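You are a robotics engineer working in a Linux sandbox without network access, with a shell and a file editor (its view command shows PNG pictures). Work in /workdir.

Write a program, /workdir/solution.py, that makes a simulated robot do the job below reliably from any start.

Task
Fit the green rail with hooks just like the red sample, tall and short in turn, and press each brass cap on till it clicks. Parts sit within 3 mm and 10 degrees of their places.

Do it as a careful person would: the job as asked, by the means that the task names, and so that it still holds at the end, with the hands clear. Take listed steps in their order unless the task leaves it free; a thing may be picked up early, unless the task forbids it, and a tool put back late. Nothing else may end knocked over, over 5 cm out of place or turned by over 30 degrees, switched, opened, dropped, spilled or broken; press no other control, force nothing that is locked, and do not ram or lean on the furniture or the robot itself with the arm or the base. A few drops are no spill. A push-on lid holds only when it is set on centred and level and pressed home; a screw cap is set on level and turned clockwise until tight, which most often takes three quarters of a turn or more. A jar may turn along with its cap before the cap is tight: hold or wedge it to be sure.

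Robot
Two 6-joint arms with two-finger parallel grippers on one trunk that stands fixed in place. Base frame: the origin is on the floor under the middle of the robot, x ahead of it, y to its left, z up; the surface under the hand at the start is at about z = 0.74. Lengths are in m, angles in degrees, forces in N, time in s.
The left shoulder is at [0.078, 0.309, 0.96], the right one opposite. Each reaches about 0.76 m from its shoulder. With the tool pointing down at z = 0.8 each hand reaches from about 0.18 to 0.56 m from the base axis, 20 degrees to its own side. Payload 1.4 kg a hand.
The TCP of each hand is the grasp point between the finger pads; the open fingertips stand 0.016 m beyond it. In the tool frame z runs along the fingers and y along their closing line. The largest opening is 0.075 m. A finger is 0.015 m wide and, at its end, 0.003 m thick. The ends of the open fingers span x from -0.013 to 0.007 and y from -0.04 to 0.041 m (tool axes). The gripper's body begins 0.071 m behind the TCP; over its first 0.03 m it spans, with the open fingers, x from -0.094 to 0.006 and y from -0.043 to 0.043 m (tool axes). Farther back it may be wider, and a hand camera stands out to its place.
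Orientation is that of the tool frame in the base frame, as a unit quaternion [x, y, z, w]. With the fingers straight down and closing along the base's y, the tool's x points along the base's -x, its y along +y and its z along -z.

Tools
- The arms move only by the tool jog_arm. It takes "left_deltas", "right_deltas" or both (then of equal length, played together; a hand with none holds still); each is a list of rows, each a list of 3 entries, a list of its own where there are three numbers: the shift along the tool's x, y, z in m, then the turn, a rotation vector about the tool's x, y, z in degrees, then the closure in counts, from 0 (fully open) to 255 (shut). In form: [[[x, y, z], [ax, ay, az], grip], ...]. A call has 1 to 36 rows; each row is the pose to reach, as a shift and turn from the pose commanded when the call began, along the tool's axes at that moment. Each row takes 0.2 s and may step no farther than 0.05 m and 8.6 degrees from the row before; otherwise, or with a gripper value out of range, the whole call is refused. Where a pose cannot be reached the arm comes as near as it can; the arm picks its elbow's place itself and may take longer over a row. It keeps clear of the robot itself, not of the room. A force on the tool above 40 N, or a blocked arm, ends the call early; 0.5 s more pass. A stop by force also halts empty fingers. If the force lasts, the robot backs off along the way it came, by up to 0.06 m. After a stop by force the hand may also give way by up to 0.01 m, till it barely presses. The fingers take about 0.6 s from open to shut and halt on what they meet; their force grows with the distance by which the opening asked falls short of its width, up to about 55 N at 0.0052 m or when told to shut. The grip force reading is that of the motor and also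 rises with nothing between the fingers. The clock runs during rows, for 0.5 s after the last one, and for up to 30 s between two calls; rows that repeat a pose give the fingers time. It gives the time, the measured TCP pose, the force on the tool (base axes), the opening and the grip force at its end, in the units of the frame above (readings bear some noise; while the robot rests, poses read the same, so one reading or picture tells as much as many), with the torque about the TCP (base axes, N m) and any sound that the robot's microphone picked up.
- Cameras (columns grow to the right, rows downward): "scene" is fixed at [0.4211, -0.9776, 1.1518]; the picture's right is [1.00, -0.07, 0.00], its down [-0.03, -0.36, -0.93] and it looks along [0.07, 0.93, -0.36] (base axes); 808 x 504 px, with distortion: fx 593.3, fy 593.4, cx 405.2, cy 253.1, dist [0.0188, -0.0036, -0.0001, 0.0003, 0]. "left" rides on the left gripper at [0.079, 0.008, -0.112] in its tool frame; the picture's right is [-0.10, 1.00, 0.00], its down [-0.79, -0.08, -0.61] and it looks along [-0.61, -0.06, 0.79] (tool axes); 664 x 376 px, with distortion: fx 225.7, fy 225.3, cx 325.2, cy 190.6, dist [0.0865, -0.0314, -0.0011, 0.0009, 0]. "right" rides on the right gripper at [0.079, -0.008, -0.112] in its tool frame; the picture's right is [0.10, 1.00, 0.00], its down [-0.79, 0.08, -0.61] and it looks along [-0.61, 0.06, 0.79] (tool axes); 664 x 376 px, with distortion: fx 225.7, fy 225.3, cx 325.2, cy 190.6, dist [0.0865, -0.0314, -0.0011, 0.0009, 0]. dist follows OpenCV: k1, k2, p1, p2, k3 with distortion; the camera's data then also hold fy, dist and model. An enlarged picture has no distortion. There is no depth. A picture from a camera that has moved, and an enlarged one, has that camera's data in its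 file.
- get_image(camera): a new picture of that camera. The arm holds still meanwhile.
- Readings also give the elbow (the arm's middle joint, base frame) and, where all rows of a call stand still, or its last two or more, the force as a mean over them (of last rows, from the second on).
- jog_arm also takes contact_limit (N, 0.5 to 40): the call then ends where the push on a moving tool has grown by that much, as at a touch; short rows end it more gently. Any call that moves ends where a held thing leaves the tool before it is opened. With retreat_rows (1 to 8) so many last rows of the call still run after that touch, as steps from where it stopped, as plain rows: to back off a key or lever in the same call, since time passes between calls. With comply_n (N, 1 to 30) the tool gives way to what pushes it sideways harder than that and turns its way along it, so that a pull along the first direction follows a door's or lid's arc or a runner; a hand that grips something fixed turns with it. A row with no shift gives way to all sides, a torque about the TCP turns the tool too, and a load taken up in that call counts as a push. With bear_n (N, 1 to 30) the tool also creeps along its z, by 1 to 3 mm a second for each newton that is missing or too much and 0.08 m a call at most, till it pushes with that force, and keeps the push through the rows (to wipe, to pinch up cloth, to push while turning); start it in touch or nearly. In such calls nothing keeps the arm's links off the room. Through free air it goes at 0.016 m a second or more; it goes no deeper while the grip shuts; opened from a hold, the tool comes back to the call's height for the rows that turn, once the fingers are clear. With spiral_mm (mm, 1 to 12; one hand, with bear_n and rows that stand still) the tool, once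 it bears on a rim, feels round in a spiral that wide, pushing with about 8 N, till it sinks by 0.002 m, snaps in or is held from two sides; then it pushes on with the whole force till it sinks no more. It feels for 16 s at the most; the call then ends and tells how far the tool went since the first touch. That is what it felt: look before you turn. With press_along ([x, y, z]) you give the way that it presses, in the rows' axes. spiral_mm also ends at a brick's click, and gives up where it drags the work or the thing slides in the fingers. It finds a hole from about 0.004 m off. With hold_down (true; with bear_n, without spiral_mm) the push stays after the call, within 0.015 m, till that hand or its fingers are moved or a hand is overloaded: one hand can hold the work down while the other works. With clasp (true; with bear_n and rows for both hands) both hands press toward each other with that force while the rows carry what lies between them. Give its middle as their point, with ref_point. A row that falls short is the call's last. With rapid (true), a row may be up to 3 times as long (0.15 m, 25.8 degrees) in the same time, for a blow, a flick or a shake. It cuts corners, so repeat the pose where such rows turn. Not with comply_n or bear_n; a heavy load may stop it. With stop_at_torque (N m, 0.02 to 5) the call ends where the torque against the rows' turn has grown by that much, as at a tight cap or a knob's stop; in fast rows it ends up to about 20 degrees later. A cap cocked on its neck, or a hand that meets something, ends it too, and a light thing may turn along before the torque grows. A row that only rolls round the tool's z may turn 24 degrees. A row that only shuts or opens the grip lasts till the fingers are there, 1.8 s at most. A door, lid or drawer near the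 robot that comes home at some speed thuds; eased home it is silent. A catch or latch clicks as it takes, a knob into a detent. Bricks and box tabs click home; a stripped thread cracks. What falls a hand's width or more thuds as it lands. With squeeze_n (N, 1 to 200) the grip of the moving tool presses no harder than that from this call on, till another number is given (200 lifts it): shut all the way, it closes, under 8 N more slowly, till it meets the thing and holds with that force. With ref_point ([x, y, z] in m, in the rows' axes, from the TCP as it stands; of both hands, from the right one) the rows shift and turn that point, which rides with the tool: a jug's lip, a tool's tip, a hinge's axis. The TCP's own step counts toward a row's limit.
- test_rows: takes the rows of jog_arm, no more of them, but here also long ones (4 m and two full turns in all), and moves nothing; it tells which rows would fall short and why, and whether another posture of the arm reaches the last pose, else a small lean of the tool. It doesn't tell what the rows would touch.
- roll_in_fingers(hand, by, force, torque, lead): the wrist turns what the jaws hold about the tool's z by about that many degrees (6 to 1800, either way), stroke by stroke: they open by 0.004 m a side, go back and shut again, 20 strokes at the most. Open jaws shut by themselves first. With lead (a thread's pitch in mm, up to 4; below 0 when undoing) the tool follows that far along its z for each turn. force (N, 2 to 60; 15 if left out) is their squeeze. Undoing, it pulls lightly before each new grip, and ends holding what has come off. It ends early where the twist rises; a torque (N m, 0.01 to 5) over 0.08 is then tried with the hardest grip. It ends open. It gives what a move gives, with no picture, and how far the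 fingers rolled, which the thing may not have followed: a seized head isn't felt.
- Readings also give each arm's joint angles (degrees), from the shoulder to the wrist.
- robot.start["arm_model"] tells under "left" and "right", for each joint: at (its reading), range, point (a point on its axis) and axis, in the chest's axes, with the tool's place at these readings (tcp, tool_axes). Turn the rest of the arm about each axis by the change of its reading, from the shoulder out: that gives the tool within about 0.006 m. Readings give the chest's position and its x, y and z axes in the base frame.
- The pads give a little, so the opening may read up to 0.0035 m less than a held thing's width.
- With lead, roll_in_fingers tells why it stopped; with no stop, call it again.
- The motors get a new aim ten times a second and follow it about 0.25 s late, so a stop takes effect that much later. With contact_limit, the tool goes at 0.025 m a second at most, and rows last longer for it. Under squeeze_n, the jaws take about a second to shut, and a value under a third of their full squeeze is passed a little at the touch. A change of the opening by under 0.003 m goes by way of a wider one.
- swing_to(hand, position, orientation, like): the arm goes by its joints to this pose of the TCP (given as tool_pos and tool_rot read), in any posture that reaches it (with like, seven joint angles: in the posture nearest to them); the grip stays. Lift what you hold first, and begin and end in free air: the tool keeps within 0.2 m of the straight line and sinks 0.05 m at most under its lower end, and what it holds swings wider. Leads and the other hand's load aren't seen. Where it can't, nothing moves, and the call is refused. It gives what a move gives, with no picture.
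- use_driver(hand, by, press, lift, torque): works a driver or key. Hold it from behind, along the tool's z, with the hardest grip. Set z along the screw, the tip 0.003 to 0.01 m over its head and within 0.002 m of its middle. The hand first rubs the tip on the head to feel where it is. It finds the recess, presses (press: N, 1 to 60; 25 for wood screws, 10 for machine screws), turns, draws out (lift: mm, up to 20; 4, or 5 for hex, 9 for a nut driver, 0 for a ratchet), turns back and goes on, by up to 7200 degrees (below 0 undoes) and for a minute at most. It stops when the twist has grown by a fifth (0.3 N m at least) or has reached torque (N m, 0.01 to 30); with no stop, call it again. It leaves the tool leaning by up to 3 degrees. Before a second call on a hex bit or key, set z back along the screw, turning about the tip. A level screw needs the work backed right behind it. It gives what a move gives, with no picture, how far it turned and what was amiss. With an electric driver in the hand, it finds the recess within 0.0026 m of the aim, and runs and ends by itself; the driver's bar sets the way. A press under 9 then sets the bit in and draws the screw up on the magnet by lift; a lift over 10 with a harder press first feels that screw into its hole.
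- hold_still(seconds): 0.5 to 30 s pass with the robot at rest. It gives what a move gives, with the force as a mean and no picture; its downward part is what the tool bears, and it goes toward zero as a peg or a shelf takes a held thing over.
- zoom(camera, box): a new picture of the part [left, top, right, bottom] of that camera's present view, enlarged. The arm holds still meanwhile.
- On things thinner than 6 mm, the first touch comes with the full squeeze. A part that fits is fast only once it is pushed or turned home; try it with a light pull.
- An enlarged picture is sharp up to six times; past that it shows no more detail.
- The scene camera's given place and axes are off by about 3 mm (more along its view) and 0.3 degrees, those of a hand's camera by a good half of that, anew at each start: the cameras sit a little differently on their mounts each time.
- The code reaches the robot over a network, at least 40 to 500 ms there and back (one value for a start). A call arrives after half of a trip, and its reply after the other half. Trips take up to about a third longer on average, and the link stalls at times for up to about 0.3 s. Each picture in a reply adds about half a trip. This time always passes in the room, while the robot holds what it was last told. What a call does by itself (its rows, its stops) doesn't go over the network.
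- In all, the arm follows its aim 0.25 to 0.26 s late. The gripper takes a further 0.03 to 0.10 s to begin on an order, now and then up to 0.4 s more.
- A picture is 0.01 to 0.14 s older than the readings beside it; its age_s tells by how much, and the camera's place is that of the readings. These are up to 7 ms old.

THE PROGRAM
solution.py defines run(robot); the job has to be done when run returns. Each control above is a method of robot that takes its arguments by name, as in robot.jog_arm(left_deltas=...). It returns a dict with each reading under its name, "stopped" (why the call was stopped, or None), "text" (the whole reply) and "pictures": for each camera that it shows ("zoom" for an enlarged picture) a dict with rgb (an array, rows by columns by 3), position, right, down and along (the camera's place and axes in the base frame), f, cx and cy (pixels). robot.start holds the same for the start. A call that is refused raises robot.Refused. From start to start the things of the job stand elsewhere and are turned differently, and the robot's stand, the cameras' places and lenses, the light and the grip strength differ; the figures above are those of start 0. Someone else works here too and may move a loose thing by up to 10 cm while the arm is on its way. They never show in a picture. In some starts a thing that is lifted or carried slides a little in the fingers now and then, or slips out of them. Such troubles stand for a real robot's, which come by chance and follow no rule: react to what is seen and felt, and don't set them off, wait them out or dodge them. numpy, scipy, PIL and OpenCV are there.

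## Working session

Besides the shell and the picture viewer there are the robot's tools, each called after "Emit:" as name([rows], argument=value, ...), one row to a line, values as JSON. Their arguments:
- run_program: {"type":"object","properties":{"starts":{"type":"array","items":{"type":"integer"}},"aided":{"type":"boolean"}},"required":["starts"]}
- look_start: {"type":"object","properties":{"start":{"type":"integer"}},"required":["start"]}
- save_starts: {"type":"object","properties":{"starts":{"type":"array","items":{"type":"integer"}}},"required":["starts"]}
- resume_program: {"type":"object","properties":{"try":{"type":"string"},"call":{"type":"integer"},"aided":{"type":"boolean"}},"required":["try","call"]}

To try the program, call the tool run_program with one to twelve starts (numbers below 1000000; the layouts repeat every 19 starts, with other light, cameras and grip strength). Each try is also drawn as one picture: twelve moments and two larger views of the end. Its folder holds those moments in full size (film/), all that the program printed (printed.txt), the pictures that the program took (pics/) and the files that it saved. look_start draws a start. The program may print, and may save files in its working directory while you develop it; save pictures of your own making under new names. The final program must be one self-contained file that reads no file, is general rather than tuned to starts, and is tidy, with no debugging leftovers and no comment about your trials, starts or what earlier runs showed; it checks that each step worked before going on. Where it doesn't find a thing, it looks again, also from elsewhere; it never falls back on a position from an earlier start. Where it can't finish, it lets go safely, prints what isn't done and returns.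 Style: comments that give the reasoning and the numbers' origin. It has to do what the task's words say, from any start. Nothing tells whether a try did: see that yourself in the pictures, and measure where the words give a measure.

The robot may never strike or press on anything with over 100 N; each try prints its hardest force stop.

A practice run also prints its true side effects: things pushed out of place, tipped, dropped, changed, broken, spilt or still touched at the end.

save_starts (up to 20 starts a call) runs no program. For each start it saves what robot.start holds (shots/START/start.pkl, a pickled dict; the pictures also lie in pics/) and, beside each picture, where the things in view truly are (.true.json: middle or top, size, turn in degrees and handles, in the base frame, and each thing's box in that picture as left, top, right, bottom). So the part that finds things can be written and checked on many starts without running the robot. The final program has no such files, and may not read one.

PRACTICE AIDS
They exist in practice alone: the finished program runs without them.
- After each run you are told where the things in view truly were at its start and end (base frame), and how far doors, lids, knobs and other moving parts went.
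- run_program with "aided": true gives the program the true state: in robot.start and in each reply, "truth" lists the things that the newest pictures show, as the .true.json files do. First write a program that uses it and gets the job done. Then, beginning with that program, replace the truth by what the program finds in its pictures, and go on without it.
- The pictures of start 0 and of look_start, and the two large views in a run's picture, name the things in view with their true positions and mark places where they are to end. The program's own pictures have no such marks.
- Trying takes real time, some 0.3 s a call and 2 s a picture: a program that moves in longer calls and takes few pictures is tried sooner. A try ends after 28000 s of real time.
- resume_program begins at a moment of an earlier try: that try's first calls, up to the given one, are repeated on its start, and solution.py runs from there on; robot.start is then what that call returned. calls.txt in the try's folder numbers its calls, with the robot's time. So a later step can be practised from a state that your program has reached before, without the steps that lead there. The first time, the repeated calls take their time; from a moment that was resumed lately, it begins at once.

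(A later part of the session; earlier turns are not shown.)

```bash
cd /workdir && ls && wc -l src/*.py exp/*.py && cat src/08_handling.py
```

```text
__pycache__
alltruth.py
build.sh
bundle.py
dev.py
ed.py
exp
mont.py
pics
plantest.py
regress.py
rl.py
runs
shots
show.py
solution.py
src
start0
   129 src/01_basics.py
   228 src/02_picture.py
   162 src/03_shapes.py
   297 src/04_arm.py
   276 src/05_finding.py
   217 src/06_planning.py
   183 src/07_job.py
   248 src/08_handling.py
    38 exp/base0.py
    50 exp/debug.py
    19 exp/e1.py
    19 exp/e2.py
    21 exp/e3.py
    13 exp/e4.py
    57 exp/e5.py
    39 exp/kin0.py
    49 exp/kinfit.py
    37 exp/kinfit2.py
    58 exp/railfit.py
  2140 total
# ---------------------------------------------------------------- handling

SLACKS = (13 * MM, 7 * MM)                   # how much wider than a part the fingers open: usually, and in a crowd
HOOK_SQUEEZE, CAP_SQUEEZE = 20, 200          # N; 200 lifts the limit, as a cap is pressed on through the grip
PRESS = 24                                   # N: a cap clicks at about 10 and slides in the fingers at about 28
IN_HAND = np.r_[np.full(3, 2 * MM), np.full(3, 8 * DEG)]


def followed(old, new):
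    """The new pose of a part; for a cap, without any spin round its axis since the old one."""
    if old.shape is not CAP:
        return new
    return pose(new[:3, 3], rot(np.cross(old.pose[:3, 2], new[:3, 2])) @ old.pose[:3, :3])


class Job(Workplace):
    def run(self):
        self.prepare()
        self.take_stock()
        attempts = dict.fromkeys(self.seats, 0)
        while True:
            # The hooks go on in their order along the rail, and then a cap on each.
            todo = [goal for index, goal in enumerate(self.seats) if goal not in self.table.fitted and attempts[goal] < 12
                    and (index < 5 or self.seats[index - 5] in self.table.fitted)]
            if not todo:
                return
            attempts[todo[0]] += 1
            try:
                if not self.advance(todo[0]):
                    attempts[todo[0]] += 4
            except Failed as trouble:
                log("TROUBLE", trouble)
                self.recover()

    def advance(self, goal):
        """Make one move toward filling a seat. False if there is none to make."""
        move = self.next_move(goal)
        if move is None:
            log("NOMOVE", self.seats.index(goal))
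            for part in self.table.loose:
                part.sure = False
            self.take_stock(goal.centre)
            return False
        log("MOVE", self.seats.index(goal), move.arm.side, move.part.shape.name, move.part.rest, move.part.centre * 1000, "w", round(move.width * 1000), "lean", round(np.arccos(-move.tool[2, 2]) / DEG), "->", move.result and move.result.rest, move.result and move.result.centre * 1000)
        self.pick(move)
        arm = move.arm if move.result else self.hand_over(move.arm)
        self.put(arm, move.result, move.opening)
        return True

    def next_move(self, goal):
        """Share the parts out among the seats so that few need a detour, and plan for this seat's part."""
        parts = [part for part in self.table.loose if part.shape is goal.shape]
        seats = [other for other in self.seats if other.shape is goal.shape and other not in self.table.fitted]
        if not parts:
            return None
        takes, gives = (np.array([Stop(self.arms, part).costs.min(1).ravel() for part in group]) for group in (parts, seats))
        costs = np.minimum((takes[:, None] + gives).min(2), MOVE_COST)
        costs += 10 * cdist([part.centre for part in parts], [other.centre for other in seats]) ** 2
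        costs[linear_sum_assignment(costs)] = 0
        parts = [parts[row] for row in costs[:, seats.index(goal)].argsort()]
        # If none of them can go, something is in the way: put that aside.
        blockers = [other for other in self.table.loose
                    if any(0 < np.linalg.norm(other.centre - part.centre) < 0.07 for part in parts + [goal])]
        on_seat = [other for other in blockers if cdist(other.points, goal.points).min() < 4 * MM]
        wishes = [(part, goal) for part in parts if on_seat in ([], [part])] + [(other, None) for other in on_seat + blockers]
        for (part, target), slack in product(wishes, SLACKS):
            if part.shape is CAP and part.pose[2, 2] < 0.3:
                move = plan_turning(self.arms, self.table, part, slack)
            else:
                move = plan(self.arms, self.table, part, target, slack)
            if move:
                return move
        return None

    def pick(self, move):
        """Take a part, after checking that it still lies as planned."""
        arm, old = move.arm, move.part
        self.use(arm)
        arm.travel(arm.raised(move.tool))
        picture = arm.look(old.centre, 3.0)
        self.table.observe(picture)
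        part = min([part for part in self.table.loose if part.shape is old.shape],
                   key=lambda part: np.linalg.norm(part.centre - old.centre), default=None)
        if part is None or np.linalg.norm(part.centre - old.centre) > 8 * MM or part.pose[:3, 2] @ old.pose[:3, 2] < 0.96:
            raise Failed(f"the {old.shape.name} is not as it was")
        part.pose = followed(old, part.pose)
        grip = inv(old.pose) @ move.tool
        if arm.linkage.room(part.pose @ grip) < 3 * DEG or apart(old.pose, part.pose)[1] > 15 * DEG:
            raise Failed(f"the {old.shape.name} has been turned")
        if least_gap((part.pose @ grip)[None], move.opening, self.table.obstacles(part))[0] < 0.2 * MM:
            raise Failed("something is in the way of the fingers")
        arm.open_to(move.opening)
        over = arm.raised(part.pose @ grip, part.points[:, 2].max() + 5 * MM)
        arm.move(over)
        frame = self.sighted(arm, part, np.r_[np.full(3, 1.5 * MM), np.full(3, 2 * DEG)])
        tool = shifted(part.pose @ grip, apply(frame, part.shape.centre) - part.centre) if part.shape is CAP else frame @ grip
        # Its height is known better from the ground than from this picture.
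        sight = part.centre - apply(arm.tool, arm.mount[:3, 3])
        back = -0.6 * sight * (apply(frame, part.shape.centre) - part.centre)[2] / sight[2]
        frame, tool = shifted(frame, back), shifted(tool, back)
        arm.settle(shifted(tool, Z * (over - tool)[2, 3]), 1.2 * MM)
        arm.move(tool, 0.008)
        arm.settle(tool)
        self.table.loose.remove(part)
        self.shut(arm, part.shape, frame, move.width, tool)
        arm.rise()
        self.check_grip(arm)

    @staticmethod
    def sighted(arm, part, spread, reaches=(4, 3, 2, 1.5, 1, 1), least=None):
        """The pose of a part that is about where it is thought to be, from a new picture."""
        picture = arm.look(part.centre, 3.2)
        frame = followed(part, refine(part.shape, [picture], part.pose, spread, reaches))
        match = part.shape.match(picture, frame)
        log("   sighted", picture, part, frame, match)
        if match < (least or part.shape.least_match):
            raise Failed(f"the {part.shape.name} is not where it should be")
        return frame

    @staticmethod
    def shut(arm, shape, frame, width, aim):
        """Close the fingers on a part. They centre it, so across them it lies as it would have at the aim."""
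        arm.open_to(0, squeeze_n=CAP_SQUEEZE if shape is CAP else HOOK_SQUEEZE)
        arm.play([arm.command])
        held = inv(arm.tool) @ frame
        held[1, 3] = (inv(aim) @ frame)[1, 3]
        arm.held, arm.gripped = Part(shape, held, "held"), arm.opening
        log("   shut", round(arm.opening * 1000, 1), round(width * 1000, 1), "miss", (arm.tool - aim)[:3, 3] * 1000)
        # The pads give by up to 3.5 mm.
        if not max(width - 4 * MM, 0.8 * MM) < arm.opening < width + 3 * MM:
            raise Failed(f"the fingers missed the {shape.name}")

    @staticmethod
    def check_grip(arm):
        if arm.opening < max(arm.gripped - 3 * MM, 0.6 * MM):
            raise Failed(f"the {arm.held.shape.name} has slipped")

    def check_held(self, arm):
        """See whether the part has slid in the fingers."""
        self.check_grip(arm)
        part = Part(arm.held.shape, arm.tool @ arm.held.pose, "held")
        frame = self.sighted(arm, part, IN_HAND, (6, 4, 3, 2, 1.5, 1, 1), 0.3)
        if np.linalg.norm(apply(frame, part.shape.points) - part.points, axis=1).max() > 2.5 * MM:
            log("   SLID")
            arm.held.pose = inv(arm.tool) @ frame

    def hand_over(self, giver):
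        """Pass an upside-down cap to the other hand, which takes it from the dome's side. Returns that arm."""
        taker = self.other(giver)
        tool, grip = plan_handover(giver, taker)
        giver.travel(tool)
        self.check_held(giver)
        cap = Part(CAP, giver.tool @ giver.held.pose, "held")
        taker.set_opening(CAP.width + 18 * MM)
        taker.travel(cap.pose @ grip @ pose(-Z * 0.07), 0.85)
        for distance in (25 * MM, 0):
            cap.pose = self.sighted(taker, cap, np.r_[np.full(3, 4 * MM), np.full(3, DEG)], (10, 8, 6, 4, 2, 1.5, 1, 1))
            taker.move(cap.pose @ grip @ pose(-Z * distance), 0.008)
        taker.settle(cap.pose @ grip)
        self.shut(taker, CAP, cap.pose, CAP.width, cap.pose @ grip)
        giver.open_to(CAP.width + 18 * MM)
        giver.held = None
        giver.move(giver.tool @ pose(-Z * 0.06), 0.01)
        self.park(giver)
        self.busy = taker
        self.check_held(taker)
        return taker

    def put(self, arm, wish, opening):
        """Set the held part down as wished; if it has slid too far for that, then on any free spot."""
        for attempt in range(4):
            if wish:
                wish, tool = plan_release(arm, self.table, [wish], opening)
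            if not wish:
                part = Part(arm.held.shape, arm.tool @ arm.held.pose, "held")
                spots = sorted(layovers(self.table, part), key=lambda spot: (spot.rest != "upright", np.linalg.norm(spot.centre - part.centre)))
                wish, tool = plan_release(arm, self.table, spots, opening)
            if not wish:
                raise Failed(f"there is no way to set the {arm.held.shape.name} down")
            if attempt and apart(arm.tool, arm.raised(tool))[0] < 0.03:
                break
            arm.travel(arm.raised(tool))
            if wish.rest == "fitted":
                arm.calibration.learn(arm.look(wish.centre, 2.0), self.rail, self.bare_studs, (4, 3, 2, 2))
            self.check_held(arm)
        # Line up 4 mm over the stud's tip; from there on only the height changes.
        over = shifted(tool, Z * (STUD_Z - GROOVE_Z + 4 * MM))
        arm.move(over)
        arm.settle(over, 0.6 * MM if wish.rest == "fitted" else 2 * MM)
        log("   over", (arm.tool - over)[:3, 3] * 1000, arm.look(wish.centre, 3.2), Part(wish.shape, arm.tool @ arm.held.pose, ""))
        arm.play(arm.line(shifted(arm.command, -Z * (STUD_Z - GROOVE_Z)), 3 * MM))
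        clicks = arm.clicks
        if wish.rest == "fitted" and wish.shape is CAP:
            arm.lower(20 * MM, PRESS, 2 * MM)
            arm.lower(2 * MM, PRESS, 2 * MM)
        else:
            arm.lower(8 * MM, 3)
        self.let_go(arm, opening)
        if wish.rest == "fitted":
            self.verify(arm, wish, arm.clicks > clicks)
        else:
            self.table.loose.append(wish)
            self.table.observe(arm.look(wish.centre, 3.0))
            self.take_stock(wish.centre)

    @staticmethod
    def let_go(arm, opening):
        """Open just enough, go straight up, and open wide."""
        arm.open_to(max(opening, arm.opening))
        arm.held = None
        arm.rise()
        arm.open_to(MAX_OPENING)

    def verify(self, arm, goal, clicked):
        """Count a part as fitted if a hook is seen in its place, or a cap has clicked."""
        if goal.shape is CAP and not clicked:
            raise Failed("the cap did not click")
        frame = self.sighted(arm, goal, np.r_[np.full(2, 3 * MM), 0.7 * MM, np.full(3, 6 * DEG if goal.shape is not CAP else DEG)])
        # The task allows 3 mm and 10 degrees; a wire that rests on the groove's edge tilts a hook by 7.
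        off = np.linalg.norm(apply(frame, goal.shape.centre) - goal.centre)
        if goal.shape is not CAP and (off > 2.6 * MM or apart(frame, goal.pose)[1] > 5 * DEG):
            raise Failed(f"the {goal.shape.name} is not seated")
        self.table.fitted.append(goal)

    def recover(self):
        """After a mishap: empty hands, and a fresh look at where it happened."""
        place = apply(self.busy.tool, Z * TIP_Z) * [1, 1, 0] + Z * BOARD_Z
        for arm in self.arms:
            self.let_go(arm, arm.opening + 10 * MM)
        self.park(self.other(self.busy))
        self.view(place, 0.26, [0], 2.2, self.busy)
        self.take_stock(place)

    def report(self):
        for index, goal in enumerate(self.seats):
            if goal not in self.table.fitted:
                print(f"Not done: the {goal.shape.name} on stud {index % 5 + 1} from the right.")


def run(robot):
    job = Job(robot)
    try:
        job.run()
    except (Failed, robot.Refused) as trouble:
        print(f"Stopped: {trouble}.")
    for arm in job.arms:
        job.park(arm)
    job.report()
```

```bash
cd /workdir && cat src/07_job.py
```

```text
# ---------------------------------------------------------------- looking around

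SIGHT = np.array([-np.sin(17 * DEG), 0, np.cos(17 * DEG)])    # middle of the view that the fingers leave free
PATTERN = (TALL, SHORT, TALL, SHORT, TALL)                    # as on the red sample


def bearing(arm, point):
    return np.arctan2(*(point - arm.linkage.base)[1::-1])


def viewpoints(arm, point, distance, headings, leans=(15, 5, 25, -5, 35, 45, 55), sides=(0,)):
    """Reachable poses from which the arm's camera has a point in its free view. Angles in degrees,
    the headings counted from the way that the arm stretches toward the point."""
    turns = np.array([rot(Z * bearing(arm, point)) @ rot(-Y * lean * DEG) @ rot(X * side * DEG)
                      @ pointing_down(heading * DEG) for heading, lean, side in product(headings, leans, sides)])
    tools = pose(point - turns @ (arm.mount[:3, 3] + SIGHT * distance), turns)
    corners = apply(tools, hand_corners(MAX_OPENING))
    floor = np.where(corners[..., 0] < STAND_X + 0.03, STAND_Z + 0.03, CLEAR_Z)
    return tools[(arm.linkage.room(tools) > 14 * DEG) & (corners[..., 2] > floor).all(1)]


class Workplace:
    """Both arms, the table, and the ways of finding out what is where."""

    def __init__(self, robot):
        self.robot = robot
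        self.arms = [Arm(robot, "left"), Arm(robot, "right")]
        self.rail = self.table = self.busy = None
        self.seats = []                      # the five hooks and then the five caps, as they belong

    @property
    def bare_studs(self):
        return [index for index in range(5) if self.seats[index] not in self.table.fitted]

    def other(self, arm):
        return self.arms[arm is self.arms[0]]

    def park(self, arm):
        """Fold the arm away on its own side."""
        heading = arm.sign * 35 * DEG
        place = arm.linkage.base * [1, 1, 0] + rot(Z * heading) @ [0.26, 0, 0.97]
        arm.set_opening(MAX_OPENING)
        arm.travel(pose(place, pointing_down(heading)), 0.9)

    def use(self, arm):
        """Only one arm is over the table at a time."""
        if self.busy not in (None, arm):
            self.park(self.busy)
        self.busy = arm
        arm.set_opening(MAX_OPENING)

    def prepare(self):
        for arm in self.arms:
            self.park(arm)
        self.locate_rail()
        for arm in self.arms:
            self.calibrate(arm)
            # The narrow rail leaves heights away from it in doubt by up to a centimetre; touch settles them.
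            for x, y in ((0.34, 0.3), (0.62, 0.3), (0.56, 0.03)):
                self.feel_ground(arm, np.array([x, arm.sign * y, BOARD_Z]))
            for part in self.table.loose:
                part.pictures = [picture for picture in part.pictures if picture.mount is not arm.mount]
            self.survey(arm, (0.35, 0.5, 0.65), (0.12, 0.38), 0)

    def locate_rail(self):
        """Roughly: the calibration then counts every place from this pose of the rail."""
        shot = self.robot.start["pictures"]["scene"]
        rail = find_rail(Picture(shot, camera_pose(shot), np.ones(3, np.float32), 1.0))
        for y, arm in product((0.05, 0.25), self.arms):
            if rail is None:
                point = np.array([0.47, arm.sign * y, RAIL_Z])
                self.use(arm)
                arm.travel(viewpoints(arm, point, 0.38, [arm.sign * 25])[0])
                rail = find_rail(arm.look(point, 1.1))
        if rail is None:
            raise Failed("the green rail is not to be seen")
        self.rail, self.table = rail, Table(rail)
        self.seats = [seat(rail, shape, index % 5) for index, shape in enumerate(PATTERN + (CAP,) * 5)]

    def calibrate(self, arm):
        """Look at the rail from postures that differ as much as possible."""
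        self.use(arm)
        middle = apply(self.rail, [0, arm.sign * 0.06, RAIL_Z])
        firsts = viewpoints(arm, middle, 0.36, [(rotvec(self.rail)[2] - bearing(arm, middle)) / DEG], (15, 25, 35, 45))
        for tool in firsts:
            arm.travel(tool)
            offset = arm.measure_mount()
            log("mount", arm.side, None if offset is None else offset * 1000)
            if offset is not None:
                arm.mount = shifted(arm.mount, offset)
                break
        arm.gains = white_balance(arm.look(middle, 3).shot["rgb"])
        views = [(firsts[0], middle)]
        choices = [(tool, point) for point in apply(self.rail, STUDS) for distance in (0.24, 0.31)
                   for tool in viewpoints(arm, point, distance, range(-90, 91, 45), range(-10, 41, 10), (-25, 0, 25))]
        postures = arm.linkage.angles(np.array([tool for tool, _ in views + choices])) * [2, 1, 1, 1, 2, 0.7]
        gaps = np.linalg.norm(postures[1:] - postures[0], axis=1)
        for _ in range(8):
            views.append(choices[gaps.argmax()])
            gaps = np.minimum(gaps, np.linalg.norm(postures[1:] - postures[1 + gaps.argmax()], axis=1))
        pictures = []
        for tool, point in views:
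            arm.travel(tool)
            pictures.append(arm.look(point, 1.5 if pictures else 1.2))
            arm.calibration.learn(pictures[-1], self.rail, self.bare_studs, (40, 40, 25, 12, 6, 3, 2, 2))
        # Early views were matched from far off. Start afresh with each picture already nearly in place.
        rough = arm.calibration.errors
        arm.calibration.forget()
        good = 0
        for picture in pictures:
            arm.calibration.travelled(0.3)
            good += arm.calibration.learn(picture, self.rail, self.bare_studs, (6, 3, 2, 2), rough)
        log("calibrated", good, abs(arm.calibration.errors / arm.calibration.SPREAD).max())
        if good < 5:
            raise Failed(f"the {arm.side} arm could not be calibrated on the rail")

    def feel_ground(self, arm, near):
        """Touch a free spot lightly with the fingertips."""
        self.view(near, 0.28, [0], 1.9, arm)
        spot = free_spots(self.table, None, near[None, :2])[0]
        tools = [pose(spot - turn[:, 2] * TIP_Z, turn)
                 for turn in (pointing_down(bearing(arm, spot), lean * DEG) for lean in (10, 20, 30, 40))]
        tools = [tool for tool in tools if arm.linkage.room(tool) > 22 * DEG]
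        if not tools or np.linalg.norm(spot - near) > 0.12:
            return
        arm.set_opening(CAP.width)
        arm.travel(shifted(tools[0], Z * 14 * MM))
        if arm.lower(26 * MM, 4, 2 * MM):
            corners = hand_corners(arm.opening)
            # Under that push the joints bend by half a millimetre, which their motors do not read.
            arm.calibration.touched(arm.read, corners[apply(arm.tool, corners)[:, 2].argmin()], spot[2] - 0.5 * MM)
        arm.rise()

    def view(self, point, distance, headings, times, arm=None):
        """Look at a point from the first heading that can be reached, and note what is there."""
        arm = arm or self.arms[int(point[1] < 0)]
        tools = viewpoints(arm, point, distance, headings)
        if len(tools):
            self.use(arm)
            arm.travel(tools[0])
            self.table.observe(arm.look(point, times))

    def survey(self, arm, xs, ys, heading):
        for row, y in enumerate(ys):
            for x in xs[::-1 if row % 2 else 1]:
                point = np.array([x, arm.sign * y, BOARD_Z])
                self.view(point, 0.3, [heading - bearing(arm, point) / DEG, 0], 1.9, arm)

    def inspect(self, place):
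        """Look at the part near a place from one side after another, till its pose is beyond doubt."""
        for heading in (-35, 35, 0, -75, 75):
            self.view(place, 0.235, [heading], 3.2)
            near = [part for part in self.table.loose if np.linalg.norm(part.centre - place) < 0.03]
            if all(part.sure for part in near):
                break

    def missing(self):
        """How many parts are nowhere on the list."""
        shapes = [part.shape for part in self.table.obstacles()]
        return sum(max([seat.shape for seat in self.seats].count(shape) - shapes.count(shape), 0) for shape in RESTS)

    def take_stock(self, near=None, rounds=2):
        """Make sure of all doubtful parts and search for missing ones: near a place, then ever wider."""
        looks = [(near + shift * 0.1, 0) for shift in ([] if near is None else [0 * X, X, -X])]
        if rounds > 0:
            grid = [np.array([x, y, BOARD_Z]) for y in (-0.38, -0.12, 0.12, 0.38) for x in (0.33, 0.48, 0.63)]
            grid.sort(key=lambda point: 0 if near is None else (point[1] * near[1] < 0) + np.linalg.norm(point - near))
            looks += [(point, 30) for point in grid]
        if rounds > 1:
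            looks += [(np.array([x, y, BOARD_Z]), -30) for y in np.arange(-0.7, 0.71, 0.2) for x in (0.27, 0.42, 0.57, 0.72, 0.8)]
        inspected = []
        for point, heading in [(None, 0)] + looks:
            if point is not None:
                self.view(point, 0.3, [heading, 0], 2.0)
            for part in sorted(self.table.loose, key=lambda part: -part.centre[1] * self.busy.sign):
                doubtful = [now for now in self.table.loose if np.linalg.norm(now.centre - part.centre) < 0.02 and not now.sure]
                if doubtful and all(np.linalg.norm(part.centre - place) > 0.02 for place in inspected):
                    inspected.append(part.centre)
                    self.inspect(part.centre)
            if not self.missing():
                break
```

```bash
cd /workdir && cat src/01_basics.py src/02_picture.py
```

```text
"""Fit the green rail with five wire hooks, tall and short in turn, and click a brass cap onto each stud.

The joint readings are off by a centimetre and some degrees, while a stud must be met within 2 mm.
So each arm is first calibrated by looking at the rail from several sides. The loose parts are then
found by fitting their shapes to enlarged pictures from the hand cameras. A part that cannot go to
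its stud in one move (it lies on its side, is upside down, points the wrong way, or only the other
arm reaches the stud) is set down on a free spot in a better pose and taken again.

Lengths are in metres unless multiplied by MM, and poses are 4 x 4 matrices. Sizes of the work were
measured in enlarged pictures; those of the hand come from the robot's description and from pictures.
"""
import re
from functools import cached_property, lru_cache
from itertools import product

import cv2
import numpy as np
from scipy.ndimage import uniform_filter1d
from scipy.optimize import linear_sum_assignment
from scipy.spatial.distance import cdist
from scipy.spatial.transform import Rotation

MM = 0.001
DEG = np.pi / 180
X, Y, Z = np.eye(3)

# Heights. The calibration ties them to the rail as it is seen, so the table may be a little off.
TABLE_Z = 0.740
BOARD_Z = TABLE_Z + 12 * MM
FRAME_Z = BOARD_Z + 8 * MM         # the wooden frame that holds the rail
GROOVE_Z = BOARD_Z + 12 * MM       # where a hook's foot lies
RAIL_Z = GROOVE_Z + 1.5 * MM
STUD_Z = GROOVE_Z + 9 * MM
CLEAR_Z = GROOVE_Z + 70 * MM       # all that travels stays above this, 19 mm over a tall hook on the rail

# Plan sizes in the rail's frame: origin at its middle, y along it, x toward the side with the studs.
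RAIL_HALF = np.array([28.7, 200.7]) * MM
FRAME_HALF = RAIL_HALF + 13 * MM
BOARD_X, BOARD_HALF_Y = (-52 * MM, 488 * MM), 440 * MM
SAMPLE_X = 370 * MM                # beyond this stands the red sample, whose parts are left alone
STUDS = np.array([[14 * MM, 84 * MM * i, STUD_Z] for i in range(-2, 3)])
STAND_X, STAND_Z = 0.19, 0.90      # front and top of the robot's own stand (base frame)

MAX_OPENING = 75 * MM
TIP_Z = 16 * MM                    # the fingertips, beyond the TCP


class Failed(Exception):
    """A step did not work; the text says which."""


# ---------------------------------------------------------------- geometry

def unit(v):
    return v / np.maximum(np.linalg.norm(v, axis=-1, keepdims=True), 1e-12)


def dot(a, b):
    return np.sum(a * b, axis=-1)


def rot(vector):
    """Rotation matrices from rotation vectors (radians)."""
    vector = np.array(vector, float)
    return Rotation.from_rotvec(vector.reshape(-1, 3)).as_matrix().reshape(vector.shape + (3,))


def rotvec(matrix):
    return Rotation.from_matrix(matrix[..., :3, :3]).as_rotvec()


def pose(place=(0, 0, 0), turn=np.eye(3)):
    place = np.asarray(place, float)
    out = np.zeros(np.broadcast_shapes(place.shape[:-1], turn.shape[:-2]) + (4, 4))
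    out[..., :3, :3], out[..., :3, 3], out[..., 3, 3] = turn, place, 1
    return out


def inv(frame):
    return np.linalg.inv(frame)


def apply(frame, points):
    """Points given in a frame (or in each of many frames), in the frame's parent."""
    points = np.asarray(points, float)
    if points.ndim == 1:
        return frame[..., :3, :3] @ points + frame[..., :3, 3]
    return points @ np.swapaxes(frame[..., :3, :3], -1, -2) + frame[..., None, :3, 3]


def shifted(frame, shift):
    return pose(frame[..., :3, 3] + shift, frame[..., :3, :3])


def twisted(frame, twist, centre):
    """The frame, turned about centre by twist[3:] and shifted by twist[:3]."""
    turn = rot(twist[3:])
    return pose(centre + twist[:3] - turn @ centre, turn) @ frame


def apart(a, b):
    """Distance and angle between two poses."""
    return np.linalg.norm(a[:3, 3] - b[:3, 3]), np.linalg.norm(rotvec(inv(a) @ b))


def pointing_down(heading, lean=0.0, side=0.0):
    """A tool orientation whose camera looks toward heading, the fingers leaning that way by lean."""
    return rot(Z * heading) @ rot(-Y * lean) @ rot(X * side) @ np.diag([-1.0, 1, -1])


def along_line(corners, spacing):
    """Evenly spaced points on a polyline, and its direction at each."""
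    corners = np.asarray(corners, float)
    length = np.r_[0, np.cumsum(np.linalg.norm(np.diff(corners, axis=0), axis=1))]
    ends = np.linspace(0, length[-1], int(round(length[-1] / spacing)) + 1)
    ends = np.stack([np.interp(ends, length, column) for column in corners.T], 1)
    return (ends[1:] + ends[:-1]) / 2, unit(np.diff(ends, axis=0))


def ground(rail, points, margin=0.0):
    """Height of the fixed things under the points, each thing taken as wider by margin."""
    x, y = np.moveaxis((points[..., :2] - rail[:2, 3]) @ rail[:2, :2], -1, 0)
    on_board = (x > BOARD_X[0] - margin) & (x < BOARD_X[1] + margin) & (abs(y) < BOARD_HALF_Y + margin)
    height = np.where(on_board, BOARD_Z, TABLE_Z)
    for half, top in ((FRAME_HALF, FRAME_Z), (RAIL_HALF, RAIL_Z)):
        height = np.where((abs(x) < half[0] + margin) & (abs(y) < half[1] + margin), top, height)
    return np.where(points[..., 0] < STAND_X + margin, STAND_Z, height)


# ---------------------------------------------------------------- the hand's shape

# A finger is a flat-faced wedge. Per row: tool z, its back and front edge in tool x, its thickness.
FINGER = np.array([[16, -6, 5, 3], [14, -9, 6.5, 3.5], [0, -22, 6.5, 7], [-29, -48, 6.5, 16],
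                   [-43, -68, 6.5, 22], [-50, -94, 6.5, 24], [-68, -94, 6.5, 26]]) * MM
# The rest of the hand as boxes: pose in the tool frame, and half sizes.
HAND_BOXES = [(pose(np.array(middle) * MM, rot(-Y * tilt * DEG)), np.array(half) * MM) for middle, half, tilt in (
    ((-44, 0, -83), (50, 43, 12), 0),        # slide
    ((-52, 0, -148), (38, 32, 53), 0),       # motors
    ((29, 0, -121), (43, 13, 6), 0),         # the camera's stalk
    ((83, 0, -117), (11, 20, 11), 38))]      # camera
CORNERS = np.array(list(product((-1, 1), repeat=3)))


def finger_outline(heights):
    """Back edge, front edge and thickness of a finger at heights along the tool's z."""
    return [np.interp(-heights, -FINGER[:, 0], column) for column in FINGER.T[1:]]


def finger_sections(opening, side, heights):
    """The four corners of a finger's cross-section at each of the heights (tool frame)."""
    back, front, thick = finger_outline(heights)
    inner = np.full(len(heights), opening / 2)
    corners = ((back, inner), (front, inner), (front, inner + thick), (back, inner + thick))
    return np.stack([np.stack([x, side * y, heights], 1) for x, y in corners], 1)


def within_fingers(points):
    """How deep points (tool frame) lie inside the fingers' outline, as seen along the closing line."""
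    back, front, _ = finger_outline(points[..., 2])
    # The back edge runs at 42 degrees, whose cosine is 0.75.
    return np.minimum.reduce([0.75 * (points[..., 0] - back), front - points[..., 0], TIP_Z - points[..., 2],
                              points[..., 2] - FINGER[-1, 0]])


def hand_distance(points, opening):
    """Distance of points (tool frame) from the hand; 0 inside it."""
    beside = abs(points[..., 1]) - opening / 2
    beside = np.maximum(-beside, beside - finger_outline(points[..., 2])[2])
    distance = np.hypot(np.maximum(-within_fingers(points), 0), np.maximum(beside, 0))
    for frame, half in HAND_BOXES:
        outside = np.maximum(abs((points - frame[:3, 3]) @ frame[:3, :3]) - half, 0)
        distance = np.minimum(distance, np.linalg.norm(outside, axis=-1))
    return distance


def hand_corners(opening, heights=FINGER[:, 0]):
    """The points of the hand that can meet the ground first."""
    fingers = [finger_sections(opening, side, heights).reshape(-1, 3) for side in (-1, 1)]
    return np.vstack(fingers + [apply(frame, CORNERS * half) for frame, half in HAND_BOXES])


# ---------------------------------------------------------------- pictures

RAIL_COLOUR = (0.38, -0.35)        # log(G/R) and log(B/G) of the rail's paint under an average cast


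def white_balance(rgb):
    """Channel gains that undo a camera's colour cast, taking the rail's green as the reference."""
    pixels = rgb.reshape(-1, 3).astype(np.float32) + 1
    pixels = pixels[(pixels[:, 1] > 1.28 * pixels[:, 0]) & (pixels[:, 1] > 60)]
    if len(pixels) < 300:
        return np.ones(3, np.float32)
    red, green, blue = np.log(pixels[pixels[:, 1] >= np.median(pixels[:, 1])]).T
    return np.exp([np.median(green - red) - RAIL_COLOUR[0], 0,
                   RAIL_COLOUR[1] - np.median(blue - green)]).astype(np.float32)


def camera_pose(shot):
    axes = np.stack([shot["right"], shot["down"], shot["along"]], 1)
    return pose(shot["position"], Rotation.from_matrix(axes).as_matrix())


def zoom_box(shot, direction, times):
    """The box of a camera's full view that enlarges it so many times around a direction (camera axes)."""
    size = np.array(shot["rgb"].shape[1::-1])
    middle = direction[:2] / max(direction[2], 1e-3) * shot["f"] + [shot["cx"], shot["cy"]]
    half = size / 2 / times
    middle = np.clip(middle, half, size - half)
    return [int(round(v)) for v in np.r_[middle - half, middle + half]]


class Picture:
    """An enlarged (hence undistorted) picture. Its maps are colour ratios, which shade leaves alone."""

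    def __init__(self, shot, camera, gains, distance):
        self.camera, self.f, self.middle = camera, shot["f"], np.array([shot["cx"], shot["cy"]])
        self.scale = self.f / distance                       # pixels per metre where it was aimed
        # The added 4 keeps the grain of near-black pixels out of the ratios.
        self.rgb = cv2.GaussianBlur(shot["rgb"].astype(np.float32) * gains, (0, 0), 0.7) + 4
        self.size = np.array(self.rgb.shape[1::-1])
        self.clear = np.ones(self.rgb.shape[:2], np.float32)  # 0 where the hand hides the view

    def hide_hand(self, tool, opening):
        for side in (-1, 1):
            rings = self.project(apply(tool, finger_sections(opening, side, FINGER[:, 0])))[0]
            for piece in np.concatenate([rings[:-1], rings[1:]], 1):
                cv2.fillConvexPoly(self.clear, cv2.convexHull(np.round(piece).astype(np.int32)), 0)
        body = np.array(list(product((-94, 7), (-50, 50), (-58, -130)))) * MM
        body = np.round(self.project(apply(tool, body))[0]).astype(np.int32)
        cv2.fillConvexPoly(self.clear, cv2.convexHull(body), 0)

    @cached_property
    def green(self):
        """About 0.38 on the rail and -0.2 on wood."""
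        return np.log(self.rgb[..., 1] / self.rgb[..., 0])

    @cached_property
    def yellow(self):
        """About 0 on steel, 0.35 on wood and on the rail, 0.6 to 2 on brass."""
        return np.log(self.rgb[..., 1] / self.rgb[..., 2])

    @cached_property
    def light(self):
        return np.log(self.rgb.mean(2))

    @cached_property
    def colour(self):
        """How far a pixel is from the bluish grey of steel."""
        return np.minimum(np.hypot(self.green - 0.05, self.yellow + 0.05), 0.6)

    def around(self, layer):
        """A map's median over the centimetre around each pixel."""
        width = int(np.clip(6 * MM * self.scale, 5, 40)) * 2 + 1
        low, step = layer.min(), (np.ptp(layer) + 1e-3) / 255
        return cv2.medianBlur(np.round((layer - low) / step).astype(np.uint8), width) * step + low

    @cached_property
    def wire(self):
        """How much greyer a pixel is than its surroundings. Upright wire mirrors the wood's colour
        but not its brightness, so a difference in that counts too."""
        shade = self.around(self.light) - self.light
        return self.around(self.colour) - self.colour + 0.2 * np.minimum(np.maximum(shade, -0.5 * shade), 0.4)

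    @cached_property
    def steel(self):
        """0 to 1; near-black pixels have no colour to go by."""
        bright = np.clip((self.rgb[..., 2] - 22) / 14, 0, 1)
        return np.clip((self.wire - 0.045) / 0.09, 0, 1) * bright * self.clear

    @cached_property
    def brass(self):
        """0 to 1. Deep shade on wood is yellowish too, so dark pixels need a higher ratio."""
        ratio = np.log((np.minimum(self.rgb[..., 0], self.rgb[..., 1] * 1.35) + 5) / (self.rgb[..., 2] + 5))
        return np.clip((ratio - 0.62) / 0.4, 0, 1)

    def project(self, points):
        """Pixels of the points, and pixels per metre at each."""
        local = (points - self.camera[:3, 3]) @ self.camera[:3, :3]
        scale = self.f / np.maximum(local[..., 2], 0.01)
        return local[..., :2] * scale[..., None] + self.middle, scale

    def at_height(self, pixels, height):
        """Where the pixels' lines of sight reach a height."""
        flat = (np.asarray(pixels) - self.middle) / self.f
        ray = np.concatenate([flat, np.ones_like(flat[..., :1])], -1) @ self.camera[:3, :3].T
        length = (height - self.camera[2, 3]) / np.minimum(ray[..., 2], -1e-3)
        return self.camera[:3, 3] + ray * length[..., None]

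    def sample(self, layer, pixels):
        """A map's values at pixels of any array shape; 0 outside the picture."""
        flat = np.clip(pixels, -9, 9999).reshape(-1, 2).astype(np.float32)
        padded = np.r_[flat, np.zeros((1024 - len(flat) % 1024, 2), np.float32)].reshape(-1, 1024, 2)
        return cv2.remap(layer, padded, None, cv2.INTER_LINEAR).ravel()[:len(flat)].reshape(pixels.shape[:-1])

    def shows(self, points):
        return self.sample(self.clear, self.project(points)[0]) > 0.99

    def normals(self, points, directions):
        """Unit normals in the picture of lines that run through the points in the directions."""
        run = unit(self.project(points + directions * MM)[0] - self.project(points)[0])
        return np.stack([run[..., 1], -run[..., 0]], -1)

    def profiles(self, layer, points, normals, offsets):
        pixels, scale = self.project(points)
        return self.sample(layer, pixels[:, None] + (normals * scale[:, None])[:, None] * offsets[:, None])

    def slopes(self, points, normals, centre):
        """How far each point seems to move along its normal for a twist about centre."""
        flat = (self.project(points)[0] - self.middle) / self.f
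        push = np.c_[normals, -dot(normals, flat)] @ self.camera[:3, :3].T
        return np.c_[push, np.cross(points - centre, push)]


def best_offsets(response, offsets, reach):
    """Per profile, the offset and height of its peak; near peaks are preferred to far ones."""
    inside = abs(offsets) <= reach
    index = np.argmax(np.where(inside, response * (1 - 0.35 * (offsets / reach) ** 2), -9), 1)
    before, peak, after = (response[np.arange(len(index)), index + k] for k in (-1, 0, 1))
    between = np.clip((after - before) / np.maximum(2 * (2 * peak - before - after), 1e-6), -0.5, 0.5)
    return offsets[index] + between * (offsets[1] - offsets[0]), peak


def find_edges(picture, layer, points, normals, reach):
    """Where, along each outward normal, a 0-to-1 map falls; and by how much."""
    step = max(0.6 / picture.scale, reach / 60)
    offsets = np.arange(-int(reach / step) - 10, int(reach / step) + 11) * step
    values = uniform_filter1d(picture.profiles(layer, points, normals, offsets), 5, axis=1)
    clear = uniform_filter1d(picture.profiles(picture.clear, points, normals, offsets), 15, axis=1) > 0.999
    return best_offsets((np.roll(values, 3, 1) - np.roll(values, -3, 1)) * clear, offsets, reach)


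def normal_equations(picture, marks, centre, reach):
    """Least-squares terms for the twist that moves a model's points onto the marks found for them."""
    points, normals, offsets, weights = marks
    slopes = picture.slopes(points, normals, centre)
    noise = 0.25 * MM + 0.7 / picture.project(points)[1]       # the model's own error and 0.7 pixels
    weights = weights / noise ** 2 / (1 + (offsets / (0.3 * reach)) ** 2)
    return slopes.T * weights @ slopes, slopes.T * weights @ offsets


def refine(shape, pictures, frame, spread, reaches=(3, 3, 2, 1.5, 1, 1)):
    """Fit a shape's pose to pictures. spread: how far the given pose may be off, as a twist."""
    centre, start = apply(frame, shape.centre), frame
    firmness = np.diag(1 / np.square(spread))
    twist = np.zeros(6)
    for reach in np.array(reaches) * MM:
        matrix, vector = firmness.copy(), -firmness @ twist
        for picture in pictures:
            marks = shape.marks(picture, frame, reach)
            terms = normal_equations(picture, marks, centre + twist[:3], reach)
            trust = min(1.0, (MM / reach) ** 2)                 # far marks are often the wrong ones
            matrix, vector = matrix + trust * terms[0], vector + trust * terms[1]
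        twist = twist + np.linalg.solve(matrix, vector)
        frame = twisted(start, twist, centre)
    return frame
```

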